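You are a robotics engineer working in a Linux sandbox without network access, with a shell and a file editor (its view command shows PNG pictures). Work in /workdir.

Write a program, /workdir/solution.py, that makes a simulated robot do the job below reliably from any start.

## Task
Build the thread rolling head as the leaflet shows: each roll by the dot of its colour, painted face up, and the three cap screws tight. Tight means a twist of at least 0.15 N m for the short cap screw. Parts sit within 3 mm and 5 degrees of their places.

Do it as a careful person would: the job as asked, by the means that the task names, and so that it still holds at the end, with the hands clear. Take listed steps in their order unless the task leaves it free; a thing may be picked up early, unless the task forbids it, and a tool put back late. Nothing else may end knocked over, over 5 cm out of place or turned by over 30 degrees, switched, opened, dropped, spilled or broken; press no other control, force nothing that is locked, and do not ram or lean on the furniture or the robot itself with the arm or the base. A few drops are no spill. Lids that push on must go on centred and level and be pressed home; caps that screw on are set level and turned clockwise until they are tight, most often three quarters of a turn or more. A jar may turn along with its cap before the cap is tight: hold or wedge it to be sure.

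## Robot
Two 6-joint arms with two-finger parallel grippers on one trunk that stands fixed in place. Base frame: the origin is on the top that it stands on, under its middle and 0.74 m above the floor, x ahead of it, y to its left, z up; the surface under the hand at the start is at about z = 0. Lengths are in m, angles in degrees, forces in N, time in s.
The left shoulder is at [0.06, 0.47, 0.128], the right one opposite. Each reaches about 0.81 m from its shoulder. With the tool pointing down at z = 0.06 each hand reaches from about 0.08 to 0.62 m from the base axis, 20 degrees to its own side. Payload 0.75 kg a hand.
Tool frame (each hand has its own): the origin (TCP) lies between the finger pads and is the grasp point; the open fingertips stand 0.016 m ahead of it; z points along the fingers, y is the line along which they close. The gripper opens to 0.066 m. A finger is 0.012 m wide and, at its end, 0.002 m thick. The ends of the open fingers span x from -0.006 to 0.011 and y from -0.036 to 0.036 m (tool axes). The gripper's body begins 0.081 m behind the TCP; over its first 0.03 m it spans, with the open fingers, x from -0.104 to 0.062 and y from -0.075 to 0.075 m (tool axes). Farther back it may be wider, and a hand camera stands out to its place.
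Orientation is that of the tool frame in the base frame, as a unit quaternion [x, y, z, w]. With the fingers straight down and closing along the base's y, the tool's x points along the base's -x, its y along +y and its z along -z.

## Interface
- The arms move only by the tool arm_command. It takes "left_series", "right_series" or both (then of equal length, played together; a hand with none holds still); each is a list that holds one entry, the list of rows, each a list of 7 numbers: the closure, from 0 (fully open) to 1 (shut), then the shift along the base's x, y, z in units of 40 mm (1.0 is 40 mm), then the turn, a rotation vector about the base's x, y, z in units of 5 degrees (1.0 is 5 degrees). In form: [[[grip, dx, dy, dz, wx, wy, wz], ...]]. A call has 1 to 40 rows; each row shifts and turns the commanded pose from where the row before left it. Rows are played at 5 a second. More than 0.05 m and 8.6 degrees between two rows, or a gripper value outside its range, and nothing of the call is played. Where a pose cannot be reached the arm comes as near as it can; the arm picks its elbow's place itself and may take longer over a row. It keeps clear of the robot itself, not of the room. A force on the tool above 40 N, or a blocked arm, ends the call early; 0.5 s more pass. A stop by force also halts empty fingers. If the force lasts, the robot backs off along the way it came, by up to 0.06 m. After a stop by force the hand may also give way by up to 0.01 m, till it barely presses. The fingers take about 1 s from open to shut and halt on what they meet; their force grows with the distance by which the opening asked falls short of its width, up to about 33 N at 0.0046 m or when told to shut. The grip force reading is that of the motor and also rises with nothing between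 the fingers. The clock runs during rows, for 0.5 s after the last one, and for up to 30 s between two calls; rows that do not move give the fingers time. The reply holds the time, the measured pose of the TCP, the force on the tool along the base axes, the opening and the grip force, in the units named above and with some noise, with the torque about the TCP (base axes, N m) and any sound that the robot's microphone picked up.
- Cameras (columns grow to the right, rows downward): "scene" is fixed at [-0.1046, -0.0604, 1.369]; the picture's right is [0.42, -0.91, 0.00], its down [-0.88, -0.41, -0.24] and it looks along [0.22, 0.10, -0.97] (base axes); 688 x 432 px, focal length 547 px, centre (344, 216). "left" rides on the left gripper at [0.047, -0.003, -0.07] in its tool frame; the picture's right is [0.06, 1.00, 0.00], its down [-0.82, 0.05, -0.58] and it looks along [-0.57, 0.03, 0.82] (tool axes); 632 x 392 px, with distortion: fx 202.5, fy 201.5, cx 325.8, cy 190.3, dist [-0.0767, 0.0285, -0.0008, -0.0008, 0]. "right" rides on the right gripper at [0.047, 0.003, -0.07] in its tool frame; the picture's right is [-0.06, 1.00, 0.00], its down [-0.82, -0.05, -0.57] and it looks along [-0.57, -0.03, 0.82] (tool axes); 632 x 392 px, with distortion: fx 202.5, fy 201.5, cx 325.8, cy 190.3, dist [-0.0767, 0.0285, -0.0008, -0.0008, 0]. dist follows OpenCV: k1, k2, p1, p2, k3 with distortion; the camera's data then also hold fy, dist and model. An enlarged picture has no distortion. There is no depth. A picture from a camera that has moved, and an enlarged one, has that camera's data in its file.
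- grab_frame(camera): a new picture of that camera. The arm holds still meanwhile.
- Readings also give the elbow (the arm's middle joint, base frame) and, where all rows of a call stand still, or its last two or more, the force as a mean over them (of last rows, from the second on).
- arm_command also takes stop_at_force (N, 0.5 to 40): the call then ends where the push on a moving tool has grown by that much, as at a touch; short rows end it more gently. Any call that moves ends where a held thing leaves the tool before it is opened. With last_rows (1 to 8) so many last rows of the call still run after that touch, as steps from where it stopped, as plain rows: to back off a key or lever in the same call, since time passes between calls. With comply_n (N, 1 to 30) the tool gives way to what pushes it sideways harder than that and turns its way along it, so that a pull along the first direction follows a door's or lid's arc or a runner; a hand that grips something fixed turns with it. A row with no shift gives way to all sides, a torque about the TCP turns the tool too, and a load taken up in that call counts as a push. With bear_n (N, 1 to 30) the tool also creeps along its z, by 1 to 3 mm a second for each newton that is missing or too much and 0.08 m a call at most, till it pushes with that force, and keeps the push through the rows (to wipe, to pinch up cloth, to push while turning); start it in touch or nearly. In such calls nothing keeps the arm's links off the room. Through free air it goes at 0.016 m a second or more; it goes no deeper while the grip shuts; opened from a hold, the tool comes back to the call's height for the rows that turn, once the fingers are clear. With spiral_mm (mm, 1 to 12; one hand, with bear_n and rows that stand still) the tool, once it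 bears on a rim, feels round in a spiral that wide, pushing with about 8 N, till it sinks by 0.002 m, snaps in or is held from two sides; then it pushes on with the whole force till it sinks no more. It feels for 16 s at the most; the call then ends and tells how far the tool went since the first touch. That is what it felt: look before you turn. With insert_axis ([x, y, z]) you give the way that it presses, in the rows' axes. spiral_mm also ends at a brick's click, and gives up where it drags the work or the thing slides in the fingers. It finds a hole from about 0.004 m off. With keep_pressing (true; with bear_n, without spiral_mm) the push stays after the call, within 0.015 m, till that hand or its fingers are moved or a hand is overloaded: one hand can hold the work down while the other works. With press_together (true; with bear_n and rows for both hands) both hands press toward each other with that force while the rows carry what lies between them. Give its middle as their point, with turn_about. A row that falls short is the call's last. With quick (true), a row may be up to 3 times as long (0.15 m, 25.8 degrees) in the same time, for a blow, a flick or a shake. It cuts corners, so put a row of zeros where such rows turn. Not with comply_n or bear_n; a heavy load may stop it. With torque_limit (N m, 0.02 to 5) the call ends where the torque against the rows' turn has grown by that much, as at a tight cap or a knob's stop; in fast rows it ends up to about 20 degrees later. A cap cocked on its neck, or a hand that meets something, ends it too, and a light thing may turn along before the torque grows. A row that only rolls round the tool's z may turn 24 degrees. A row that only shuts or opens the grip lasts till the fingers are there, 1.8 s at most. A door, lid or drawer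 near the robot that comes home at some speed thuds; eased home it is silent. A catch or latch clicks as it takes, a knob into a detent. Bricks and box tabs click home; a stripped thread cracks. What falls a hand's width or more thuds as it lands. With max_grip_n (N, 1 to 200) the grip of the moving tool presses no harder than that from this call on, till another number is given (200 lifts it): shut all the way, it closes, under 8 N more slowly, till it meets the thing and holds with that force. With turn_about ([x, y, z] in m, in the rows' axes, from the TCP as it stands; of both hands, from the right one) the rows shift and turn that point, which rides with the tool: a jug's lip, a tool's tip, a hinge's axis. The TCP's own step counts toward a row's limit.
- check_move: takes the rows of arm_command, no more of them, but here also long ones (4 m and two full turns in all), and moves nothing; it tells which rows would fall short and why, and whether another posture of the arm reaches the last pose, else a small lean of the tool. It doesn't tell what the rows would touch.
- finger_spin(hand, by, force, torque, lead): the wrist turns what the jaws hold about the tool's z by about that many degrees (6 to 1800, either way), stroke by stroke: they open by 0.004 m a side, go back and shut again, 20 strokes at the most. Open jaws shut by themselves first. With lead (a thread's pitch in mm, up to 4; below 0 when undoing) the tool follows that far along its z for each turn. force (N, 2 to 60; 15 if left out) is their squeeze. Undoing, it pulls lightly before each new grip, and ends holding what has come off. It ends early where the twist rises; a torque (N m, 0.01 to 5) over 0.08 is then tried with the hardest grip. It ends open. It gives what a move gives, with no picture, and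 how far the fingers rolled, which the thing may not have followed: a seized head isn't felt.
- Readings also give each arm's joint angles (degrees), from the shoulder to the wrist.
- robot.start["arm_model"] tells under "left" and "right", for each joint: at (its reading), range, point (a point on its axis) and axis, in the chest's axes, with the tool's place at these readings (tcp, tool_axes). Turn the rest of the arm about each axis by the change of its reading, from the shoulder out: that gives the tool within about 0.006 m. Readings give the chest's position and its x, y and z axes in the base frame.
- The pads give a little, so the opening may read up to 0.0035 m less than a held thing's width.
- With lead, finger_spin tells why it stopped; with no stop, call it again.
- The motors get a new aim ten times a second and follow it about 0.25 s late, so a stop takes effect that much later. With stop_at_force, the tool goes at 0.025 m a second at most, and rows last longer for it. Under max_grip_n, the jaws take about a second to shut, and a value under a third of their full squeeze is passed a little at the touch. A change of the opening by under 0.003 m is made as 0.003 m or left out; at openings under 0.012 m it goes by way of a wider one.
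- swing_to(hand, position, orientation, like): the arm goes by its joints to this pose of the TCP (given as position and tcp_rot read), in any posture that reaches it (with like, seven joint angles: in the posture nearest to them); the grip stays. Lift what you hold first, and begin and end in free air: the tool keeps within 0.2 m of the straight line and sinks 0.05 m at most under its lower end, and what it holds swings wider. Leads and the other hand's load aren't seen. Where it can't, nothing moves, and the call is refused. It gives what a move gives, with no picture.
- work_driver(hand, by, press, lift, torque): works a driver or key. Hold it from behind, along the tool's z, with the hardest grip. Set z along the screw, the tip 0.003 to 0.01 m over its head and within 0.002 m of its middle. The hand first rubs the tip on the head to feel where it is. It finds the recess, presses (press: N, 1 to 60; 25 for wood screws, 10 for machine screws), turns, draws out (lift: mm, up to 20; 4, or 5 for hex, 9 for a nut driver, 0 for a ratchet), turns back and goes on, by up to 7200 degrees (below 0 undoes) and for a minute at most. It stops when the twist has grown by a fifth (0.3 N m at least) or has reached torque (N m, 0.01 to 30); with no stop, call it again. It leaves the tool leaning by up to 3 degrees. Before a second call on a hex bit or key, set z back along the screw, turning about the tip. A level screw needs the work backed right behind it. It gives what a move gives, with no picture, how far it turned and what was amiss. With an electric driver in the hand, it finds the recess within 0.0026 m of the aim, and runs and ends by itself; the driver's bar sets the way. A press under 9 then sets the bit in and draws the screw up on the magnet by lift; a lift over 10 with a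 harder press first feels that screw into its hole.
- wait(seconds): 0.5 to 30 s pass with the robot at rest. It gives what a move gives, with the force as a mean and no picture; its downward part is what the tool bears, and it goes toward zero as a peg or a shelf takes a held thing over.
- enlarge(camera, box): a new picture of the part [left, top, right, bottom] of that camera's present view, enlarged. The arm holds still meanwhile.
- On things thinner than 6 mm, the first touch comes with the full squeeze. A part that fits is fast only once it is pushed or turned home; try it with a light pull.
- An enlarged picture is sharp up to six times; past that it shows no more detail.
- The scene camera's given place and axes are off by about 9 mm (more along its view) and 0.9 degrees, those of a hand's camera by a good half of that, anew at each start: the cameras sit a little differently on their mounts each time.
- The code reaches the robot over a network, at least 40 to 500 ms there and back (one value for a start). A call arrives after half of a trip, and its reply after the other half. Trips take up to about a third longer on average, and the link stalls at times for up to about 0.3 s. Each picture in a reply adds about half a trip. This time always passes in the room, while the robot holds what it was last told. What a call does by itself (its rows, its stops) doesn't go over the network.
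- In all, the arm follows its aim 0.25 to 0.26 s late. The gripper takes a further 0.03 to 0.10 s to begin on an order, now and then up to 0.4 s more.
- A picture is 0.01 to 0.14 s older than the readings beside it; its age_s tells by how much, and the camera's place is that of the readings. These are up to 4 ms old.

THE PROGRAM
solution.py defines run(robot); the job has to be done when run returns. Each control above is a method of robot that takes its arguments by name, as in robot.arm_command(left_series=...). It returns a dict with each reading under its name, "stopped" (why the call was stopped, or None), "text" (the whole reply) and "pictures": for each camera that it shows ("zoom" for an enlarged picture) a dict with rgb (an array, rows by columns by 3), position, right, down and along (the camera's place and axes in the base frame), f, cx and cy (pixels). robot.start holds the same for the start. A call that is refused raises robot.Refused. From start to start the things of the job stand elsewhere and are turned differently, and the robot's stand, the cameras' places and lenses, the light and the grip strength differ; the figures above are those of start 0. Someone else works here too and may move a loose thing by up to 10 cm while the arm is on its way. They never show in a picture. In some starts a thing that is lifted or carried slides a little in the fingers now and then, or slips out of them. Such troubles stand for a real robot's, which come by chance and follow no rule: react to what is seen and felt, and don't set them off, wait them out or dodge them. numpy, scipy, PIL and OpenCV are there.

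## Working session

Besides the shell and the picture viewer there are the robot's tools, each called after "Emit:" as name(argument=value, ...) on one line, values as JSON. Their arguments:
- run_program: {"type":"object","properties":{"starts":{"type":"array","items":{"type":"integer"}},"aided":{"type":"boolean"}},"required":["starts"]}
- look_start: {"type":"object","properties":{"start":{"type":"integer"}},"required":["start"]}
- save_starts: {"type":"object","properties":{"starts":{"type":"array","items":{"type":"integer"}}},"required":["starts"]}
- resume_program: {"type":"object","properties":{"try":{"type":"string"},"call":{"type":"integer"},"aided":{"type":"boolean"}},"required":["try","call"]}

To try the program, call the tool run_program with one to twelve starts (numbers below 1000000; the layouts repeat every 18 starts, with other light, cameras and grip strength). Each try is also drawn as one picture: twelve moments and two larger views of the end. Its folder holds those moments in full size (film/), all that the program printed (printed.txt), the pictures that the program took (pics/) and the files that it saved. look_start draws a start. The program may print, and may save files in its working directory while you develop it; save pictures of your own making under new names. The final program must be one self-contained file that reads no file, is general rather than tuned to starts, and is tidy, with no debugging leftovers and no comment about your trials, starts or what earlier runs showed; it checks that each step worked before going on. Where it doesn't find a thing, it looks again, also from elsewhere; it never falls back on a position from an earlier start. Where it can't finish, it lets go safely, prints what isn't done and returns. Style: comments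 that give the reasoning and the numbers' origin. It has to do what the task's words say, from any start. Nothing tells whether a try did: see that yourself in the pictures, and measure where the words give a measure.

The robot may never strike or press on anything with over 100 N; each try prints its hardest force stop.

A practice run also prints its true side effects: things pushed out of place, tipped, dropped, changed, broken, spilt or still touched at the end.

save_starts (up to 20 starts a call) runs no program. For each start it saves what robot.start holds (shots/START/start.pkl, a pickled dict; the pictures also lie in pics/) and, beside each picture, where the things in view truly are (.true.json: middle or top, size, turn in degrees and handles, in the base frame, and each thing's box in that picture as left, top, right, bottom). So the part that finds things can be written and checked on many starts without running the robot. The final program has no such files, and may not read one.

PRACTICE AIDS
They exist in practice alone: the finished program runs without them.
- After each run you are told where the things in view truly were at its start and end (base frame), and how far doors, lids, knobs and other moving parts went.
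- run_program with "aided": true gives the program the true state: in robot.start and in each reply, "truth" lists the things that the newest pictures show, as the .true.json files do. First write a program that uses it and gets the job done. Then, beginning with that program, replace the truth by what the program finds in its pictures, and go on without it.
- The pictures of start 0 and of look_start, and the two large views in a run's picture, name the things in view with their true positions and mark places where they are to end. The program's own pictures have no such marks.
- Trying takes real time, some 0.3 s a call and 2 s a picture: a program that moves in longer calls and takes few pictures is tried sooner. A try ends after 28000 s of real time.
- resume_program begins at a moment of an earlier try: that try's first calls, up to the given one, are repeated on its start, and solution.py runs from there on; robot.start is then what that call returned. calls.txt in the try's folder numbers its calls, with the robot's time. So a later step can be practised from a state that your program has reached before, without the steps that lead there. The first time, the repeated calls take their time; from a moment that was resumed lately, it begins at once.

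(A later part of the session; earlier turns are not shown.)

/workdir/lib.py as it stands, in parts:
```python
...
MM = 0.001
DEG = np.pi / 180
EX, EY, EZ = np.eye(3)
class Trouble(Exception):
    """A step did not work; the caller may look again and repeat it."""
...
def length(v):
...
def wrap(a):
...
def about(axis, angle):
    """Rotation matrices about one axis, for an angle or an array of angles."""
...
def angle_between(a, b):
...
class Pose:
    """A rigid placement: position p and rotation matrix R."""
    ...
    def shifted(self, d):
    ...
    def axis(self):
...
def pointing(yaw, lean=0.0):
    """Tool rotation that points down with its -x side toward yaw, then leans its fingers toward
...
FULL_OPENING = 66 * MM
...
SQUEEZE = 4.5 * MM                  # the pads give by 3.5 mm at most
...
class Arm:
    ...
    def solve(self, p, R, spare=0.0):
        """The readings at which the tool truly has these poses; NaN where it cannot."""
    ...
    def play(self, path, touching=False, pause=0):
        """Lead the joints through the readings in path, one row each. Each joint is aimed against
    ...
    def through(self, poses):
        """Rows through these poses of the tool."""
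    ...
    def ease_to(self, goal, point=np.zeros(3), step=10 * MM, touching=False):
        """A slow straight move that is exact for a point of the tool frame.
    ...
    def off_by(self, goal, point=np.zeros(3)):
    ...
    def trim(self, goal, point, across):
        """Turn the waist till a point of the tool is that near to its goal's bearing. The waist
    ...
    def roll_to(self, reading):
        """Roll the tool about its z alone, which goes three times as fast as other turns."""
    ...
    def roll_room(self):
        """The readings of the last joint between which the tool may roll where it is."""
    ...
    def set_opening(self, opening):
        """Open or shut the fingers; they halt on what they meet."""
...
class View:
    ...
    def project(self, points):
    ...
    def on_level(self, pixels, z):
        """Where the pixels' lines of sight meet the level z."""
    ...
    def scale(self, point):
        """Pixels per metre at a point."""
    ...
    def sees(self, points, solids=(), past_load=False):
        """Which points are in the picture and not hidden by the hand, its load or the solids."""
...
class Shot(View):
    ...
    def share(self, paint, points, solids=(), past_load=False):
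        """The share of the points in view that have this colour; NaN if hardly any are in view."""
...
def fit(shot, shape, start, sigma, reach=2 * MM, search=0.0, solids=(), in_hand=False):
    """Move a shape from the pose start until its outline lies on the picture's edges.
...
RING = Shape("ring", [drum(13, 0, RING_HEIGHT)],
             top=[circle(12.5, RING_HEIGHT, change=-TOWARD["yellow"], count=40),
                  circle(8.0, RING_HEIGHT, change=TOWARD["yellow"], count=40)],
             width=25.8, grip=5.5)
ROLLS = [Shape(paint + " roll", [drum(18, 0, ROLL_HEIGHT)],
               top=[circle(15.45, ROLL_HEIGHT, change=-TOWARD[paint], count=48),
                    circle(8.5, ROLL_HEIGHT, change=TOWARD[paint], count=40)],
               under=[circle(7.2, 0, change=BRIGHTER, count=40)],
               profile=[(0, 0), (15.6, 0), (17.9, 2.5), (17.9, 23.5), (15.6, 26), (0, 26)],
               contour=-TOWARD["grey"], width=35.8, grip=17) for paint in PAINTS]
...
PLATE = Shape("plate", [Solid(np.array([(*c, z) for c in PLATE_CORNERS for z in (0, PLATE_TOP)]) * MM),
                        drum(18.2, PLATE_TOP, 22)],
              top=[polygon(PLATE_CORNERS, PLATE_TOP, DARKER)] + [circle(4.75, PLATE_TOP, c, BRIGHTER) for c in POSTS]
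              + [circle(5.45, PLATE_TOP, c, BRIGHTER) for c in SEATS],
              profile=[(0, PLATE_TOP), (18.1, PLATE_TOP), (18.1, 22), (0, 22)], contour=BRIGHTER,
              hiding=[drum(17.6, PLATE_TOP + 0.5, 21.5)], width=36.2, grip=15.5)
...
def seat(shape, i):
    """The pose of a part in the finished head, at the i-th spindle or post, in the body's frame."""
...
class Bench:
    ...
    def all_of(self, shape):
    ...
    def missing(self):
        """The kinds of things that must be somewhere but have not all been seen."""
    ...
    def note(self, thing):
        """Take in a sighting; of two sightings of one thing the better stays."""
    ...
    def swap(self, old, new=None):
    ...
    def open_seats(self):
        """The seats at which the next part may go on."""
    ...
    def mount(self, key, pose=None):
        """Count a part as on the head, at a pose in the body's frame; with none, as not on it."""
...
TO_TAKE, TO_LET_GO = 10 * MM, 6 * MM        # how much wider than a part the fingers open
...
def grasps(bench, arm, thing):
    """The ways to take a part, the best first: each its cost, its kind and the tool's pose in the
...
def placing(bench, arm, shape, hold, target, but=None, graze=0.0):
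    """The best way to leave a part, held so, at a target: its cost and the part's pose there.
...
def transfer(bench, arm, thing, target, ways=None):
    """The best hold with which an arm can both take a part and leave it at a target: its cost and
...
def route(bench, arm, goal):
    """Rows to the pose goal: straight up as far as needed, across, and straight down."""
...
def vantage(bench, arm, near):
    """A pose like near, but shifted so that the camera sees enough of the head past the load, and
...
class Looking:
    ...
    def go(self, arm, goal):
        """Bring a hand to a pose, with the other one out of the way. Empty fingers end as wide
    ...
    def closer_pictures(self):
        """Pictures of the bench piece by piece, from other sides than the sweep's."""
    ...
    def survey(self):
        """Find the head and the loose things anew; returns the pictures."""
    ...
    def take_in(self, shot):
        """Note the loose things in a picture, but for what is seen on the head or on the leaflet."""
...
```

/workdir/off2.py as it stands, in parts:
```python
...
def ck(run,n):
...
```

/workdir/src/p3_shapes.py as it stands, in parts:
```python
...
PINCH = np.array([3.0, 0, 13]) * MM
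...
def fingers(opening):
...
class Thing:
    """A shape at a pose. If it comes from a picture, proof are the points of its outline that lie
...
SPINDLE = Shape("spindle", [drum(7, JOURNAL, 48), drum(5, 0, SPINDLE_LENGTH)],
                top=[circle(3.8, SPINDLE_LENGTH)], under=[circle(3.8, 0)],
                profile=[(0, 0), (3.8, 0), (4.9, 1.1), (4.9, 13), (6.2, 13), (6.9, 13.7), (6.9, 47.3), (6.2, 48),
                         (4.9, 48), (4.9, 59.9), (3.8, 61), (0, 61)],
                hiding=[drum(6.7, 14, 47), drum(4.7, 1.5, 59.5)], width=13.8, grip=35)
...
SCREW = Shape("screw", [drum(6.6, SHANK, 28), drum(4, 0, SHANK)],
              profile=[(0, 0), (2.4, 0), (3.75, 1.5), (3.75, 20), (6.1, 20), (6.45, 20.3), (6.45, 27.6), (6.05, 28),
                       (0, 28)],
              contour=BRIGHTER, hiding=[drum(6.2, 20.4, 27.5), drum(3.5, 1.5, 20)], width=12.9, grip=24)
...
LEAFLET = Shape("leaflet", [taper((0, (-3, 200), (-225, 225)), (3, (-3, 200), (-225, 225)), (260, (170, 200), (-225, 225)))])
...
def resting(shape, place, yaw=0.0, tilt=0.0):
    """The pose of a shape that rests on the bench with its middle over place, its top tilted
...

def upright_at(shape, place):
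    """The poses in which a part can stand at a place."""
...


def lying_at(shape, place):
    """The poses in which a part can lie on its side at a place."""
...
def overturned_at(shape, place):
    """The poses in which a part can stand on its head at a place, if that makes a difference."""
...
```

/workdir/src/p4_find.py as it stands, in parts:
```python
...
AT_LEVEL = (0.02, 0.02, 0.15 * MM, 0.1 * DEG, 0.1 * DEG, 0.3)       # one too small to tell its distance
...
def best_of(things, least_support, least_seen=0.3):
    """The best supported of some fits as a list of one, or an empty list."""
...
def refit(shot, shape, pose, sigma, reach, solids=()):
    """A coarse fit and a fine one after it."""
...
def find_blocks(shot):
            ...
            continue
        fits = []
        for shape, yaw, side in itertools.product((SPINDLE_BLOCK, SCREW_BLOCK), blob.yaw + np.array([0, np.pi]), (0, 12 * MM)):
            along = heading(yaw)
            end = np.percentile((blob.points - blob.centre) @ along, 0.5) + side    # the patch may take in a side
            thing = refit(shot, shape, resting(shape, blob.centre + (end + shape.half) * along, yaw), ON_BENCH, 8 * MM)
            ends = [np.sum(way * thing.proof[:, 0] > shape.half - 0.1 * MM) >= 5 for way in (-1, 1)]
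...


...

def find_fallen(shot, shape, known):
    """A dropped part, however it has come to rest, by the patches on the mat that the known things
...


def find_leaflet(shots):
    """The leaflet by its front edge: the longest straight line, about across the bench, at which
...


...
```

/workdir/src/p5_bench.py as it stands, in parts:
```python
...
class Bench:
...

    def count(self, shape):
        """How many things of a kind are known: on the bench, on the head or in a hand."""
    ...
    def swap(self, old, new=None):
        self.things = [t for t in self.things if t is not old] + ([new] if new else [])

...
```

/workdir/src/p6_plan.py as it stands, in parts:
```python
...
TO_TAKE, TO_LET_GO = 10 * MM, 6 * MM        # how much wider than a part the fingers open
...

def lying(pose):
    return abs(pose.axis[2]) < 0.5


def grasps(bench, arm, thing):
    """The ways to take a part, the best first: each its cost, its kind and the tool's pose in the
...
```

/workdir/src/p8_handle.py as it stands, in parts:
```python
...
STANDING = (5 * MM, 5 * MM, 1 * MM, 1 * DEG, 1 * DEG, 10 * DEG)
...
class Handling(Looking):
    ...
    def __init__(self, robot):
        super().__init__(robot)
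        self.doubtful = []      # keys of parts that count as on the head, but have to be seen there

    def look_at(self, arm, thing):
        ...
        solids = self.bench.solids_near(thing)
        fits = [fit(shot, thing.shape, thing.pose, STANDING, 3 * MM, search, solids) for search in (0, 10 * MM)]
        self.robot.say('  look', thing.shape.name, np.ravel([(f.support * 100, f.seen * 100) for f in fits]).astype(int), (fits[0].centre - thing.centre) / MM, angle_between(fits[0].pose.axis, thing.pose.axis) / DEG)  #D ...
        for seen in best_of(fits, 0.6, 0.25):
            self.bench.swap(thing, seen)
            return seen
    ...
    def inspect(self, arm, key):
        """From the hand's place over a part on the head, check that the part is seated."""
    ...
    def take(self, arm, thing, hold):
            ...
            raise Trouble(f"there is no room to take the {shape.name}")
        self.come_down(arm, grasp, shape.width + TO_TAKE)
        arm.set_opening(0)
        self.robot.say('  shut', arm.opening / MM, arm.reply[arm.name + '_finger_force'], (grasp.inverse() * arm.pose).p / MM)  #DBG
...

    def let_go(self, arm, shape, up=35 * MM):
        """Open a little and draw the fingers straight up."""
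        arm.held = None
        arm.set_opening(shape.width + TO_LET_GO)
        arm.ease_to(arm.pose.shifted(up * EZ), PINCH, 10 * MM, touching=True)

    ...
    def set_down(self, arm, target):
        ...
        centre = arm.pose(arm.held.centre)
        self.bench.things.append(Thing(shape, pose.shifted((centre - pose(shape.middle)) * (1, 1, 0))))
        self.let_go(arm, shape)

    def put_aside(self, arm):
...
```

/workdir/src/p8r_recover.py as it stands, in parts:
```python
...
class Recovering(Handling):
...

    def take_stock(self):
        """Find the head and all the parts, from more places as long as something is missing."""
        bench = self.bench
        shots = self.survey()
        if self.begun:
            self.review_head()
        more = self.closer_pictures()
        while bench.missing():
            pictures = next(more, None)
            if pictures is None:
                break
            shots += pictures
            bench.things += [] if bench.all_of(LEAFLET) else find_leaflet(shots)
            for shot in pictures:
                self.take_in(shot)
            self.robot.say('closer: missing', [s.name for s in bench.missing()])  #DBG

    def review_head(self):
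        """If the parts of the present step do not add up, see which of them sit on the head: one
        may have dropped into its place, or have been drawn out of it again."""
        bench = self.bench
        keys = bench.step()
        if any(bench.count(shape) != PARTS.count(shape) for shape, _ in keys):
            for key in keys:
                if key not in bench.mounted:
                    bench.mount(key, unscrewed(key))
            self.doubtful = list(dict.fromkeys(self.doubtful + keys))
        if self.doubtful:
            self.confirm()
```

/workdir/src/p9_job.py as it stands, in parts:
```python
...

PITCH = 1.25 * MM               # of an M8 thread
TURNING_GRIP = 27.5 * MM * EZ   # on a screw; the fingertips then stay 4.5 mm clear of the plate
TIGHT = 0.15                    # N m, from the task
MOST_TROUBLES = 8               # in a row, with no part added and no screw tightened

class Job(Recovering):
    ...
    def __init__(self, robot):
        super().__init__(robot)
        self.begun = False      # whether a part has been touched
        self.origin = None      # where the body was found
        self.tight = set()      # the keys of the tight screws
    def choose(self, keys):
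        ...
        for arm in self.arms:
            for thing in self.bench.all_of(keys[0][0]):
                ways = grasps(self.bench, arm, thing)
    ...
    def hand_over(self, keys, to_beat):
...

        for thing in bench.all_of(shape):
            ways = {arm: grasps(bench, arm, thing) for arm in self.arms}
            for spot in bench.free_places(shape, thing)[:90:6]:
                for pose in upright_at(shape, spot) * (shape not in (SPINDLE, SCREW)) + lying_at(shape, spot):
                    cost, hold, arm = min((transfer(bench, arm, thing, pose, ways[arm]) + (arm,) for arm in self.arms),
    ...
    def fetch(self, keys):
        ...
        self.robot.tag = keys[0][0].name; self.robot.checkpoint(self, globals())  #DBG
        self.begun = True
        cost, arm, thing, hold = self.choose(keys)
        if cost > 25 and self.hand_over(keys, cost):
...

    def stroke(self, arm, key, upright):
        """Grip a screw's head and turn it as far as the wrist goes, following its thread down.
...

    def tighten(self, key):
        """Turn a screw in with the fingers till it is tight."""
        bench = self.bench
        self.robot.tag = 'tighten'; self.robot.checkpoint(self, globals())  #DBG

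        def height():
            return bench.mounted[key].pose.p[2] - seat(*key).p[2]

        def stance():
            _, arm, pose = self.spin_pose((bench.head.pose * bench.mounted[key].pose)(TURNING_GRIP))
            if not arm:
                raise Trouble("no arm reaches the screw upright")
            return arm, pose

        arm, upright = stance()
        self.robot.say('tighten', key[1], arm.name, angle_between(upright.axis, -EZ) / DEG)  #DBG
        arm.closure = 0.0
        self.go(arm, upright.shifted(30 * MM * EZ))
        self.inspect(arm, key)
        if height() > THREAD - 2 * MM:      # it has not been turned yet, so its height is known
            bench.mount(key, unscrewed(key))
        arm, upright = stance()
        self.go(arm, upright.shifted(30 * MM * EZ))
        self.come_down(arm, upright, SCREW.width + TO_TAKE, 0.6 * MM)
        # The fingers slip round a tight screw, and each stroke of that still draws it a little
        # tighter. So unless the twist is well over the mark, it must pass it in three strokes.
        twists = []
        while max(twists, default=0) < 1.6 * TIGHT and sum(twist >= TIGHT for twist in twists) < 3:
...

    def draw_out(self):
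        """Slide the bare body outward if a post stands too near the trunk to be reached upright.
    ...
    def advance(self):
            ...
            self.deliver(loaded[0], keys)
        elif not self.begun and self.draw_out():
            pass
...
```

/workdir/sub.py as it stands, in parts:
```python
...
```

View /workdir/v/a.png

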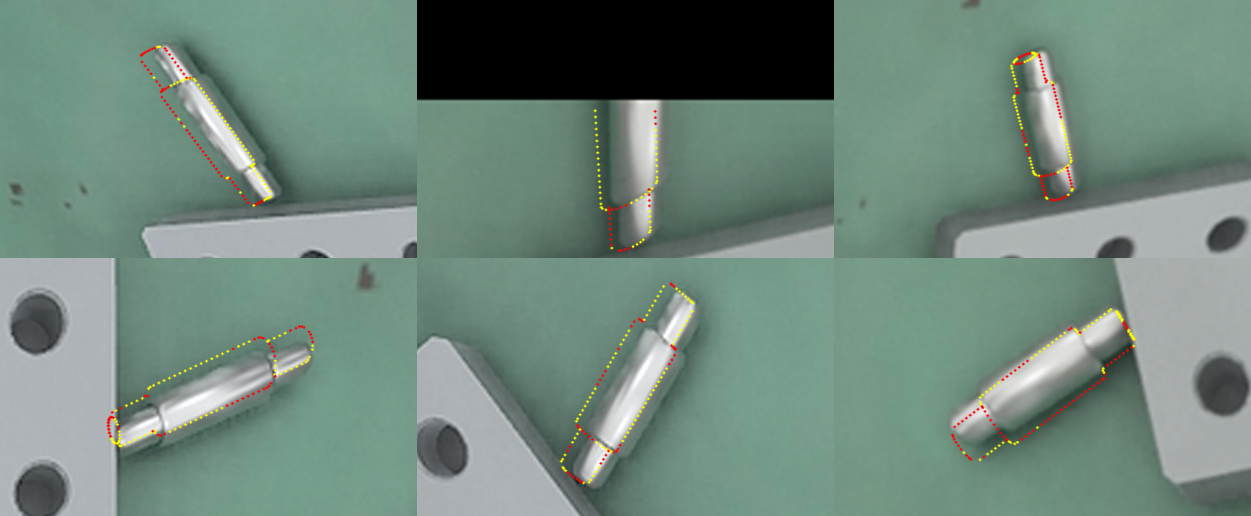

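```bash
cd /workdir && python3 - <<'E'
from sub import *
cut('src/p4_find.py','def find_fallen','def find_leaflet','''def strange_patches(shot, shape, solids):
    """Patches on the mat, of about a part's size, that the known solids do not account for."""
    size = int(3 * MM * shot.f / shot.camera.p[2]) | 1      # drops slivers beside those solids
    mask = cv2.morphologyEx(shot.mask("not mat", solids).astype(np.uint8), cv2.MORPH_OPEN, np.ones((size, size)))
    area = shape.width * shape.height / MM**2
    blobs = shot.blobs(mask, min(shape.width, shape.height) / 2, 0.3 * area, 9 * area)
    return [blob for blob in blobs if 0 < blob.centre[0] < 0.65 and abs(blob.centre[1]) < 0.65]


def find_lying_spindles(shot, solids, yaw=0.0):
    """The flanks of a lying spindle mirror the mat and show no edges, so its grey back has to do.
    Its ends are alike; the one nearer to yaw is taken for its top."""
    found = []
    for blob in strange_patches(shot, SPINDLE, solids):
        if 50 * MM < blob.length < 72 * MM and blob.width < 16 * MM and shot.share("grey", blob.points) > 0.4:
            pose = resting(SPINDLE, blob.centre, yaw + wrap(2 * (blob.yaw - yaw)) / 2, np.pi / 2)
            found.append(Thing(SPINDLE, pose, 1.0, shot.sees(pose(SPINDLE.corners), solids).mean(), shot.scale(blob.centre)))
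    return found


def find_fallen(shot, shape, solids):
    """A dropped part, however it has come to rest; solids are those of the known things."""
    found = find_lying_spindles(shot, solids) if shape is SPINDLE else []
    for blob in [] if found else strange_patches(shot, shape, solids):
        poses = upright_at(shape, blob.centre) + overturned_at(shape, blob.centre) + lying_at(shape, blob.centre)
        fits = [refit(shot, shape, pose, AT_LEVEL, 6 * MM, solids) for pose in poses if shape is not SPINDLE or not lying(pose)]
        shot.arm.robot.say('  fallen?', shape.name, blob.centre / MM, blob.area, np.array([f.support * 100 for f in fits]).astype(int), max(fits, key=lambda f: f.support).seen)  #DBG
        found += best_of(fits, 0.62, 0.6)
    return found


''')
sub('src/p6_plan.py',('''def lying(pose):
    return abs(pose.axis[2]) < 0.5


''',''))
sub('src/p3_shapes.py',('''def upright_at(''','''def lying(pose):
    return abs(pose.axis[2]) < 0.5


def upright_at('''))
sub('src/p8_handle.py',('''        fits = [fit(shot, thing.shape, thing.pose, STANDING, 3 * MM, search, solids) for search in (0, 10 * MM)]
''','''        fits = [fit(shot, thing.shape, thing.pose, STANDING, 3 * MM, search, solids) for search in (0, 10 * MM)]
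'''),('''        for seen in best_of(fits, 0.6, 0.25):
''','''        if thing.shape is SPINDLE and lying(thing.pose):
            fits = find_lying_spindles(shot, solids, np.arctan2(*thing.pose.axis[1::-1]))
            self.robot.say('  lying', [(f.centre - thing.centre) / MM for f in fits])  #DBG
        for seen in best_of(fits, 0.6, 0.25):
'''))
cut('src/p8r_recover.py','    def take_stock','    def review_head','''    def take_stock(self):
        """Find the head and all the parts, from more places as long as something is missing."""
        bench = self.bench
        shots = self.survey()
        if self.begun:
            self.review_head()
            self.look_for_fallen(shots)
        more = self.closer_pictures()
        while bench.missing():
            pictures = next(more, None)
            if pictures is None:
                break
            shots += pictures
            bench.things += [] if bench.all_of(LEAFLET) else find_leaflet(shots)
            for shot in pictures:
                self.take_in(shot)
            self.look_for_fallen(pictures)
            self.robot.say('closer: missing', [s.name for s in bench.missing()])  #DBG

    def look_for_fallen(self, shots):
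        """Search pictures for those missing parts that have been in a hand."""
        bench = self.bench
        solids = [solid for thing in bench.fixed + bench.things + [bench.head] for solid in thing.solids]
        for shape in self.handled.intersection(bench.missing()):
            found = [thing for shot in shots for thing in find_fallen(shot, shape, solids)]
            if found:
                bench.note(max(found, key=lambda thing: thing.quality))
                self.robot.say('fallen', shape.name, len(found), bench.things[-1].centre / MM, bench.things[-1].pose.axis, bench.things[-1].support)  #DBG

''')
sub('src/p8r_recover.py',('''        if self.begun:
            self.review_head()
            self.look_for_fallen(shots)
''','''        if self.handled:
            self.review_head()
        self.look_for_fallen(shots)
'''))
sub('src/p8_handle.py',('''        self.doubtful = []      #''','''        self.handled = set()    # the kinds of parts that the fingers have been at
        self.doubtful = []      #'''),('''        self.come_down(arm, grasp, shape.width + TO_TAKE)
''','''        self.handled.add(shape)
        self.come_down(arm, grasp, shape.width + TO_TAKE)
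'''))
sub('src/p9_job.py',("        self.begun = False      # whether a part has been touched\n",""),("        self.begun = True\n",""),("elif not self.begun and self.draw_out():","elif not self.handled and self.draw_out():"))
cut('src/p9_job.py','    def stroke(','    def draw_out','''    def tighten(self, key):
        """Turn a screw in with the fingers till it is tight."""
        bench = self.bench
        self.robot.tag = 'tighten'; self.robot.checkpoint(self, globals())  #DBG

        def stance():
            _, arm, pose = self.spin_pose((bench.head.pose * bench.mounted[key].pose)(TURNING_GRIP))
            if not arm:
                raise Trouble("no arm reaches the screw upright")
            self.go(arm, pose.shifted(30 * MM * EZ))
            return arm, pose

        self.inspect(stance()[0], key)
        arm, upright = stance()
        self.robot.say('tighten', key[1], arm.name, angle_between(upright.axis, -EZ) / DEG, 'height', bench.height(key) / MM)  #DBG
        self.come_down(arm, upright, SCREW.width + TO_TAKE, 0.6 * MM)
        turning = Turning(bench, arm, key, upright)
        turning.run_down()
        turning.draw_tight()
        self.let_go(arm, SCREW, 20 * MM)
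        arm.roll_to(0)
        self.inspect(arm, key)
        if bench.height(key) > 2 * MM:
            raise Trouble("the screw is stuck above its seat")
        self.tight.add(key)

''')
cut('src/p9_job.py','PITCH = 1.25','MOST_TROUBLES','')
open('src/p8t_turn.py','w').write('''

# ---------------------------------------------------------------- turning screws

PITCH = 1.25 * MM               # of an M8 thread
TURNING_GRIP = 27.5 * MM * EZ   # on a screw; the fingertips then stay 4.5 mm clear of the plate
NEARLY_HOME = 0.6 * MM          # a screw's height is reckoned from its turns, to about half of this
TIGHT = 0.15                    # N m, from the task
NOTCH = 6 * DEG                 # on its seat a screw's twist grows by about 0.08 N m in this much


class Turning:
    """Fingers that stand open round a screw's head, with the tool at the pose upright, and turn it
    by the wrist's last joint. A roll is a reading of that joint."""

    def __init__(self, bench, arm, key, upright):
        self.bench, self.arm, self.key, self.upright = bench, arm, key, upright
        self.first, self.last = arm.roll_room()
        self.roll = self.middle = arm.solve(upright.p, upright.R)[5]

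    def stance(self, roll, height):
        """The hand turns about its pinch, or else the head would work out of the fingers."""
        R = self.upright.R @ about(EZ, roll - self.middle)
        return Pose((self.bench.head.pose * seat(*self.key))(TURNING_GRIP + height * EZ) - R @ PINCH, R)

    def grip(self, roll):
        """Take a new grip at that roll."""
        arm, self.roll = self.arm, roll
        pose = self.stance(roll, self.bench.height(self.key))
        arm.set_opening(SCREW.width + TO_TAKE)
        arm.roll_to(roll)
        for _ in range(3):
            if length(arm.off_by(pose, PINCH)) > 1.3 * MM:
                arm.ease_to(pose, PINCH)
                arm.trim(pose, PINCH, 0.8 * MM)
        arm.set_opening(0)
        if not SCREW.width - SQUEEZE < arm.opening < SCREW.width + 1.5 * MM:
            raise Trouble("the fingers missed the screw")

    def turn_by(self, angle, pause=0):
        """Turn the screw, following its thread down."""
        height = self.bench.height(self.key)
        angles = np.linspace(0, angle, int(angle / (8 * DEG)) + 2)[1:]
        heights = np.maximum(height - angles / (2 * np.pi) * PITCH, 0)
        path = self.arm.through([self.stance(self.roll + a, h) for a, h in zip(angles, heights)])
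        self.bench.mount(self.key, seat(*self.key).shifted(heights[-1] * EZ))
        self.roll += angle
        self.arm.play(path, touching=True, pause=pause)

    def run_down(self):
        """Turn the screw in long strokes till it is nearly home."""
        while (angle := (self.bench.height(self.key) - NEARLY_HOME) / PITCH * 2 * np.pi) > NOTCH:
            self.grip(self.first)
            self.turn_by(min(angle, self.last - self.first))
            self.arm.robot.say('  stroke', self.bench.height(self.key) / MM, self.arm.opening / MM, self.arm.torque[2] * 100, self.arm.off_by(self.stance(self.roll, self.bench.height(self.key)), PINCH) / MM)  #DBG

    def pull(self):
        """Turn on notch by notch till the head resists so much that it prises the fingers apart or
        aside; going on from there would throw it out of them. Returns the most twist felt, as a
        list of one, or an empty list if the wrist comes to its end first."""
        arm = self.arm
        least, twist, start = arm.opening, 0.0, arm.pose(PINCH)
        felt = []  #DBG
        while self.roll + NOTCH < self.last:
            self.turn_by(NOTCH, pause=2)
            least, twist = min(least, arm.opening), max(twist, arm.torque[2])
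            felt.append(round(arm.torque[2] * 100))  #DBG
            if arm.opening > least + 0.55 * MM or length((arm.pose(PINCH) - start)[:2]) > 2.5 * MM:
                arm.robot.say('  pull', len(felt), felt[-6:], (arm.opening - least) / MM, (arm.pose(PINCH) - start) / MM, arm.reply[arm.name + '_finger_force'], [(round(t['centre'][2] * 1e3), t['yaw']) for t in arm.robot.truth or [] if 'cap screw' in t['name'] and length(np.array(t['centre'][:2]) - arm.pose.p[:2]) < .02])  #DBG
                return [twist]
        return []

    def draw_tight(self):
        """Pull till the twist has surely passed the mark. Its reading scatters by 0.03 N m, and a
        weak grip gives little more than is asked for; but each pull draws the screw a little
        tighter. So the less they pass the mark by, the more pulls are made."""
        twists = []
        for _ in range(14):
            # A new grip three notches back meets the head as it did before the twist rose, and
            # so does one half a turn farther back.
            back = max(self.roll - 3 * NOTCH, self.first)
            self.grip(back if back < self.last - 10 * NOTCH else back - np.pi)
            twists += self.pull()
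            if len(twists) > 1 and sum(max(twist - TIGHT, 0) for twist in twists) > 0.25:
                return
        if not twists or np.median(twists) < TIGHT:
            raise Trouble("the screw does not get tight")
''')
E
./build.sh m_job.py; cat > t1.py <<'E'
from viz import *; from off2 import ck; import time,sys
run='runs/023_start25'; J=ck(run,246); K=[s for t in J.bench.fixed+J.bench.things+[J.bench.head] for s in t.solids]
lg,notes,A,S=shots(run,lambda p:p['tag']=='survey' and 165<p['i']<246 and p['i'] not in (186,189,191))
t=time.time()
for s in S:
    for x in find_fallen(s,SPINDLE,K): print(s.p['i'],'FOUND',x.centre/MM,x.pose.axis,x.support,x.seen,x.quality); last=x
print(time.time()-t)
J.handled={SPINDLE}; J.bench.note(last); J.take=lambda *a:print('take'); J.set_down=lambda *a:None; J.fetch(J.bench.open_seats())
E
python3 t1.py | cut -c1-150
```

```text
  fallen? spindle [356.   45.9   6.9] 255.7665195975644 [19] 0.8888888888888888
170 FOUND [338.78712679  38.26211176   7.        ] [8.99393439e-01 4.37140070e-01 2.22044605e-16] 1.0 1.0 954.8422207148145
  fallen? spindle [350.   45.2   6.9] 404.77627263726976 [29] 0.9016393442622951
181 FOUND [338.9866485   39.72941943   7.        ] [9.05633982e-01 4.24060243e-01 2.22044605e-16] 1.0 1.0 936.3350132084414
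194 FOUND [338.10335329  38.86990998   7.        ] [9.02087396e-01 4.31553392e-01 2.22044605e-16] 1.0 0.90625 1129.2221681672381
196 FOUND [339.20921015  39.21620367   7.        ] [9.00034750e-01 4.35818138e-01 2.22044605e-16] 1.0 1.0 1253.138563796492
221 FOUND [338.19227491  39.94721386   7.        ] [9.02067124e-01 4.31595765e-01 2.22044605e-16] 1.0 1.0 1273.115141118185
225 FOUND [339.62501502  39.6033207    7.        ] [9.01189539e-01 4.33425213e-01 2.22044605e-16] 1.0 1.0 1295.8914012233595
  fallen? spindle [ 556.3 -400.     6.9] 2556.9848655737396 [0] 0.4603174603174603
  fallen? spindle [ 628.8 -376.8    6.9] 4201.408680171029 [25] 0.717391304347826
  fallen? spindle [ 422.4 -608.     6.9] 5725.761467812532 [0] 0.3333333333333333
  fallen? spindle [   3.7 -598.7    6.9] 2139.7161999619934 [30] 0.2689655172413793
  fallen? spindle [ 257.7 -608.7    6.9] 5589.4698802202665 [0] 0.3442622950819672
  fallen? spindle [ 543.2 -391.2    6.9] 1416.977186232899 [12] 0.2907801418439716
0.5844366550445557Traceback (most recent call last):
  File "/workdir/t1.py", line 8, in <module>
    J.handled={SPINDLE}; J.bench.note(last); J.take=lambda *a:print('take'); J.set_down=lambda *a:None; J.fetch(J.bench.open_seats())
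                                                                                                        ~~~~~~~^^^^^^^^^^^^^^^^^^^^^^
  File "/workdir/lib.py", line 2033, in fetch
    raise Trouble(f"no way was found to bring the {thing.shape.name} to the head")
lib.Trouble: no way was found to bring the spindle to the head
```

```bash
cd /workdir && cat >> t1.py <<'E'
E
cat > t3.py <<'E'
from off2 import *
J=ck('runs/023_start25',246); B=J.bench; print(B.head.pose.p/MM,B.head.pose.yaw/DEG,B.open_seats(),[(t.shape.name,(t.centre/MM).round().tolist()) for t in B.things if length(t.centre-(.34,.04,0))<.16])
for yaw in (26,206):
    T=Thing(SPINDLE,resting(SPINDLE,(.339,.039),yaw*DEG,np.pi/2)); B.things.append(T)
    for arm in J.arms:
        G=grasps(B,arm,T); print(yaw,arm.name,sorted({(round(angle_between(h.axis,-EZ)/DEG),) for c,k,h in G}),[round(g[0],1) for g in G[:3]],transfer(B,arm,T,B.head.pose*seat(*B.open_seats()[0]),G)[0])
    B.swap(T)
for lean in (0,15,30,37.5,45,52.5,60):
    R=pointing(0,lean*DEG); 
    print(lean,[[round(placing(B,arm,SPINDLE,Pose(SPINDLE.grip-R@PINCH,R),B.head.pose*seat(*B.open_seats()[0]))[0],1) for R in (pointing(0,lean*DEG),pointing(0,-lean*DEG))] for arm in J.arms])
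E
python3 t3.py
```

```text
[ 1.39837968e+02  2.72838816e+02 -2.04023779e-02] 50.474884258420566 [(<lib.Shape object at 0x7f74494e2ad0>, 1)] [('spindle block', [391.0, 72.0, 12.0]), ('ring', [245.0, 65.0, 4.0]), ('ring', [246.0, -10.0, 4.0])]
26 left [(67,), (75,), (82,), (90,), (97,), (98,), (105,), (112,), (113,), (120,), (128,), (135,)] [np.float64(1.5), np.float64(1.6), np.float64(2.3)] inf
26 right [(97,), (98,), (105,), (112,), (113,), (120,), (128,), (135,)] [np.float64(4.0), np.float64(4.3), np.float64(4.7)] inf
206 left [(45,), (52,), (60,), (67,), (68,), (75,), (82,), (90,), (97,), (98,), (105,), (113,), (120,)] [np.float64(1.5), np.float64(1.6), np.float64(2.3)] inf
206 right [(45,), (52,), (60,), (67,), (68,), (75,), (82,), (90,)] [np.float64(3.7), np.float64(4.1), np.float64(4.1)] inf
0 [[np.float64(0.6), np.float64(0.6)], [np.float64(inf), np.float64(inf)]]
15 [[np.float64(1.8), np.float64(1.0)], [np.float64(inf), np.float64(inf)]]
30 [[np.float64(7.6), np.float64(inf)], [np.float64(inf), np.float64(inf)]]
37.5 [[np.float64(23.8), np.float64(inf)], [np.float64(inf), np.float64(inf)]]
45 [[np.float64(inf), np.float64(inf)], [np.float64(inf), np.float64(inf)]]
52.5 [[np.float64(inf), np.float64(inf)], [np.float64(inf), np.float64(inf)]]
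60 [[np.float64(inf), np.float64(inf)], [np.float64(inf), np.float64(inf)]]
```

```bash
cd /workdir && python3 - <<'E'
from sub import *
sub('src/p9_job.py',("upright_at(shape, spot) * (shape not in (SPINDLE, SCREW))","upright_at(shape, spot) * (shape is not SCREW)"))
sub('src/p4_find.py',("0.3 * area, 9 * area","0.15 * area, 9 * area"),
('''        poses = upright_at(shape, blob.centre) + overturned_at(shape, blob.centre) + lying_at(shape, blob.centre)
        fits = [refit(shot, shape, pose, AT_LEVEL, 6 * MM, solids) for pose in poses if shape is not SPINDLE or not lying(pose)]
''','''        fits = []
        for pose in upright_at(shape, (0, 0)) + overturned_at(shape, (0, 0)) + lying_at(shape, (0, 0)) * (shape is not SPINDLE):
            place = shot.on_level(shot.project(blob.centre), pose(shape.middle)[2])
            fits.append(refit(shot, shape, pose.shifted(place * (1, 1, 0)), AT_LEVEL, 6 * MM, solids))
'''),("        shot.arm.robot.say('  fallen?'","        if max(f.support for f in fits) > .45: shot.arm.robot.say('  fallen?'"))
sub('src/p8_handle.py',('''    def let_go(self, arm, shape, up=35 * MM):
        """Open a little and draw the fingers straight up."""
        arm.held = None
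        arm.set_opening(shape.width + TO_LET_GO)
''','''    def let_go(self, arm, shape, up=35 * MM, wider=TO_LET_GO):
        """Open a little and draw the fingers straight up."""
        arm.held = None
        arm.set_opening(shape.width + wider)
'''),('''(1, 1, 0))))
        self.let_go(arm, shape)
''','''(1, 1, 0))))
        self.let_go(arm, shape, wider=(3 if shape is SPINDLE else 1) * TO_LET_GO)   # a touch would topple it
'''))
E
cat > m_drop.py <<'E'


class Dropper(Job):
    def deliver(self, arm, keys):
        if not hasattr(self, 'todo'):
            self.rng = np.random.default_rng(int(abs(self.bench.head.pose.p[0]) * 1e7)); r = self.rng
            self.todo = [(SPINDLE, r.integers(3)), (RING, r.integers(3)), (ROLLS[r.integers(3)], None), (PLATE, None), (SCREW, r.integers(3))]
        shape = arm.held.shape; n = sum(k[0] is shape for k in self.bench.mounted)
        hit = [t for t in self.todo if t[0] is shape and t[1] in (None, n)]
        if hit:
            self.todo.remove(hit[0]); key = [k for k in keys if k[0] is shape][0]
            rows = route(self.bench, arm, vantage(self.bench, arm, self.way_on(arm, key)[2]))
            k = int(len(rows) * self.rng.uniform(.15, .9)) + 1
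            real = self.robot.arm_command
            def slip(**kw):
                r = list(kw.values())[0][0]; r = [list(x) for x in r]
                for x in r[max(len(r) - 2, 0):]: x[0] = 1 - (shape.width + .006) / FULL_OPENING
                return real(**{list(kw)[0]: [r]})
            self.robot.arm_command = slip; arm.play(rows[:k + 1]); del self.robot.arm_command
            arm.set_opening(0)
            self.robot.say('DROP', shape.name, k, len(rows), arm.pose(PINCH) / MM, [(t['centre'], t['tilt']) for t in self.robot.truth or [] if shape.name.split()[-1] in t['name'] and 'block' not in t['name'] and 'body' not in t['name']])
            raise Trouble('dropped')
        super().deliver(arm, keys)


def run(robot):
    Dropper(robot).build()
E
./build.sh m_drop.py; python3 t1.py | tail -2 | cut -c1-150
```

```text
225 FOUND [339.62501502  39.6033207    7.        ] [9.01189539e-01 4.33425213e-01 2.22044605e-16] 1.0 1.0 1295.8914012233595
0.5822029113769531
Traceback (most recent call last):
  File "/workdir/t1.py", line 8, in <module>
    J.handled={SPINDLE}; J.bench.note(last); J.take=lambda *a:print('take'); J.set_down=lambda *a:None; J.fetch(J.bench.open_seats())
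                                                                                                        ~~~~~~~^^^^^^^^^^^^^^^^^^^^^^
  File "/workdir/lib.py", line 2035, in fetch
    raise Trouble(f"no way was found to bring the {thing.shape.name} to the head")
lib.Trouble: no way was found to bring the spindle to the head
```

```bash
cd /workdir && python3 - <<'E'
from sub import *
sub('src/p5_bench.py',('''    def count(self, shape):''','''    def choices(self, shape):
        """The loose parts of a kind; a lying spindle twice, as either end may be its top."""
        things = self.all_of(shape)
        over = Pose(2 * shape.middle, about(EY, np.pi))
        return things + [Thing(shape, t.pose * over) for t in things if shape is SPINDLE and lying(t.pose)]

    def count(self, shape):'''),("[t for t in self.things if t is not old] + ([new] if new else [])","[t for t in self.things if length(t.centre - old.centre) > 1 * MM] + ([new] if new else [])"))
sub('src/p9_job.py',("for thing in self.bench.all_of(keys[0][0]):","for thing in self.bench.choices(keys[0][0]):"),("for thing in bench.all_of(shape):","for thing in bench.choices(shape):"))
E
./build.sh m_drop.py; time python3 t1.py | tail -3 | cut -c1-150
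```

```text
0.5834431648254395
hand over spindle left 12.07850916177976 [339.6  39.6   7. ] [300. 120.  -0.] [0. 0. 1.]
take
real	0m10.076s
user	0m14.335s
sys	0m0.196s
```

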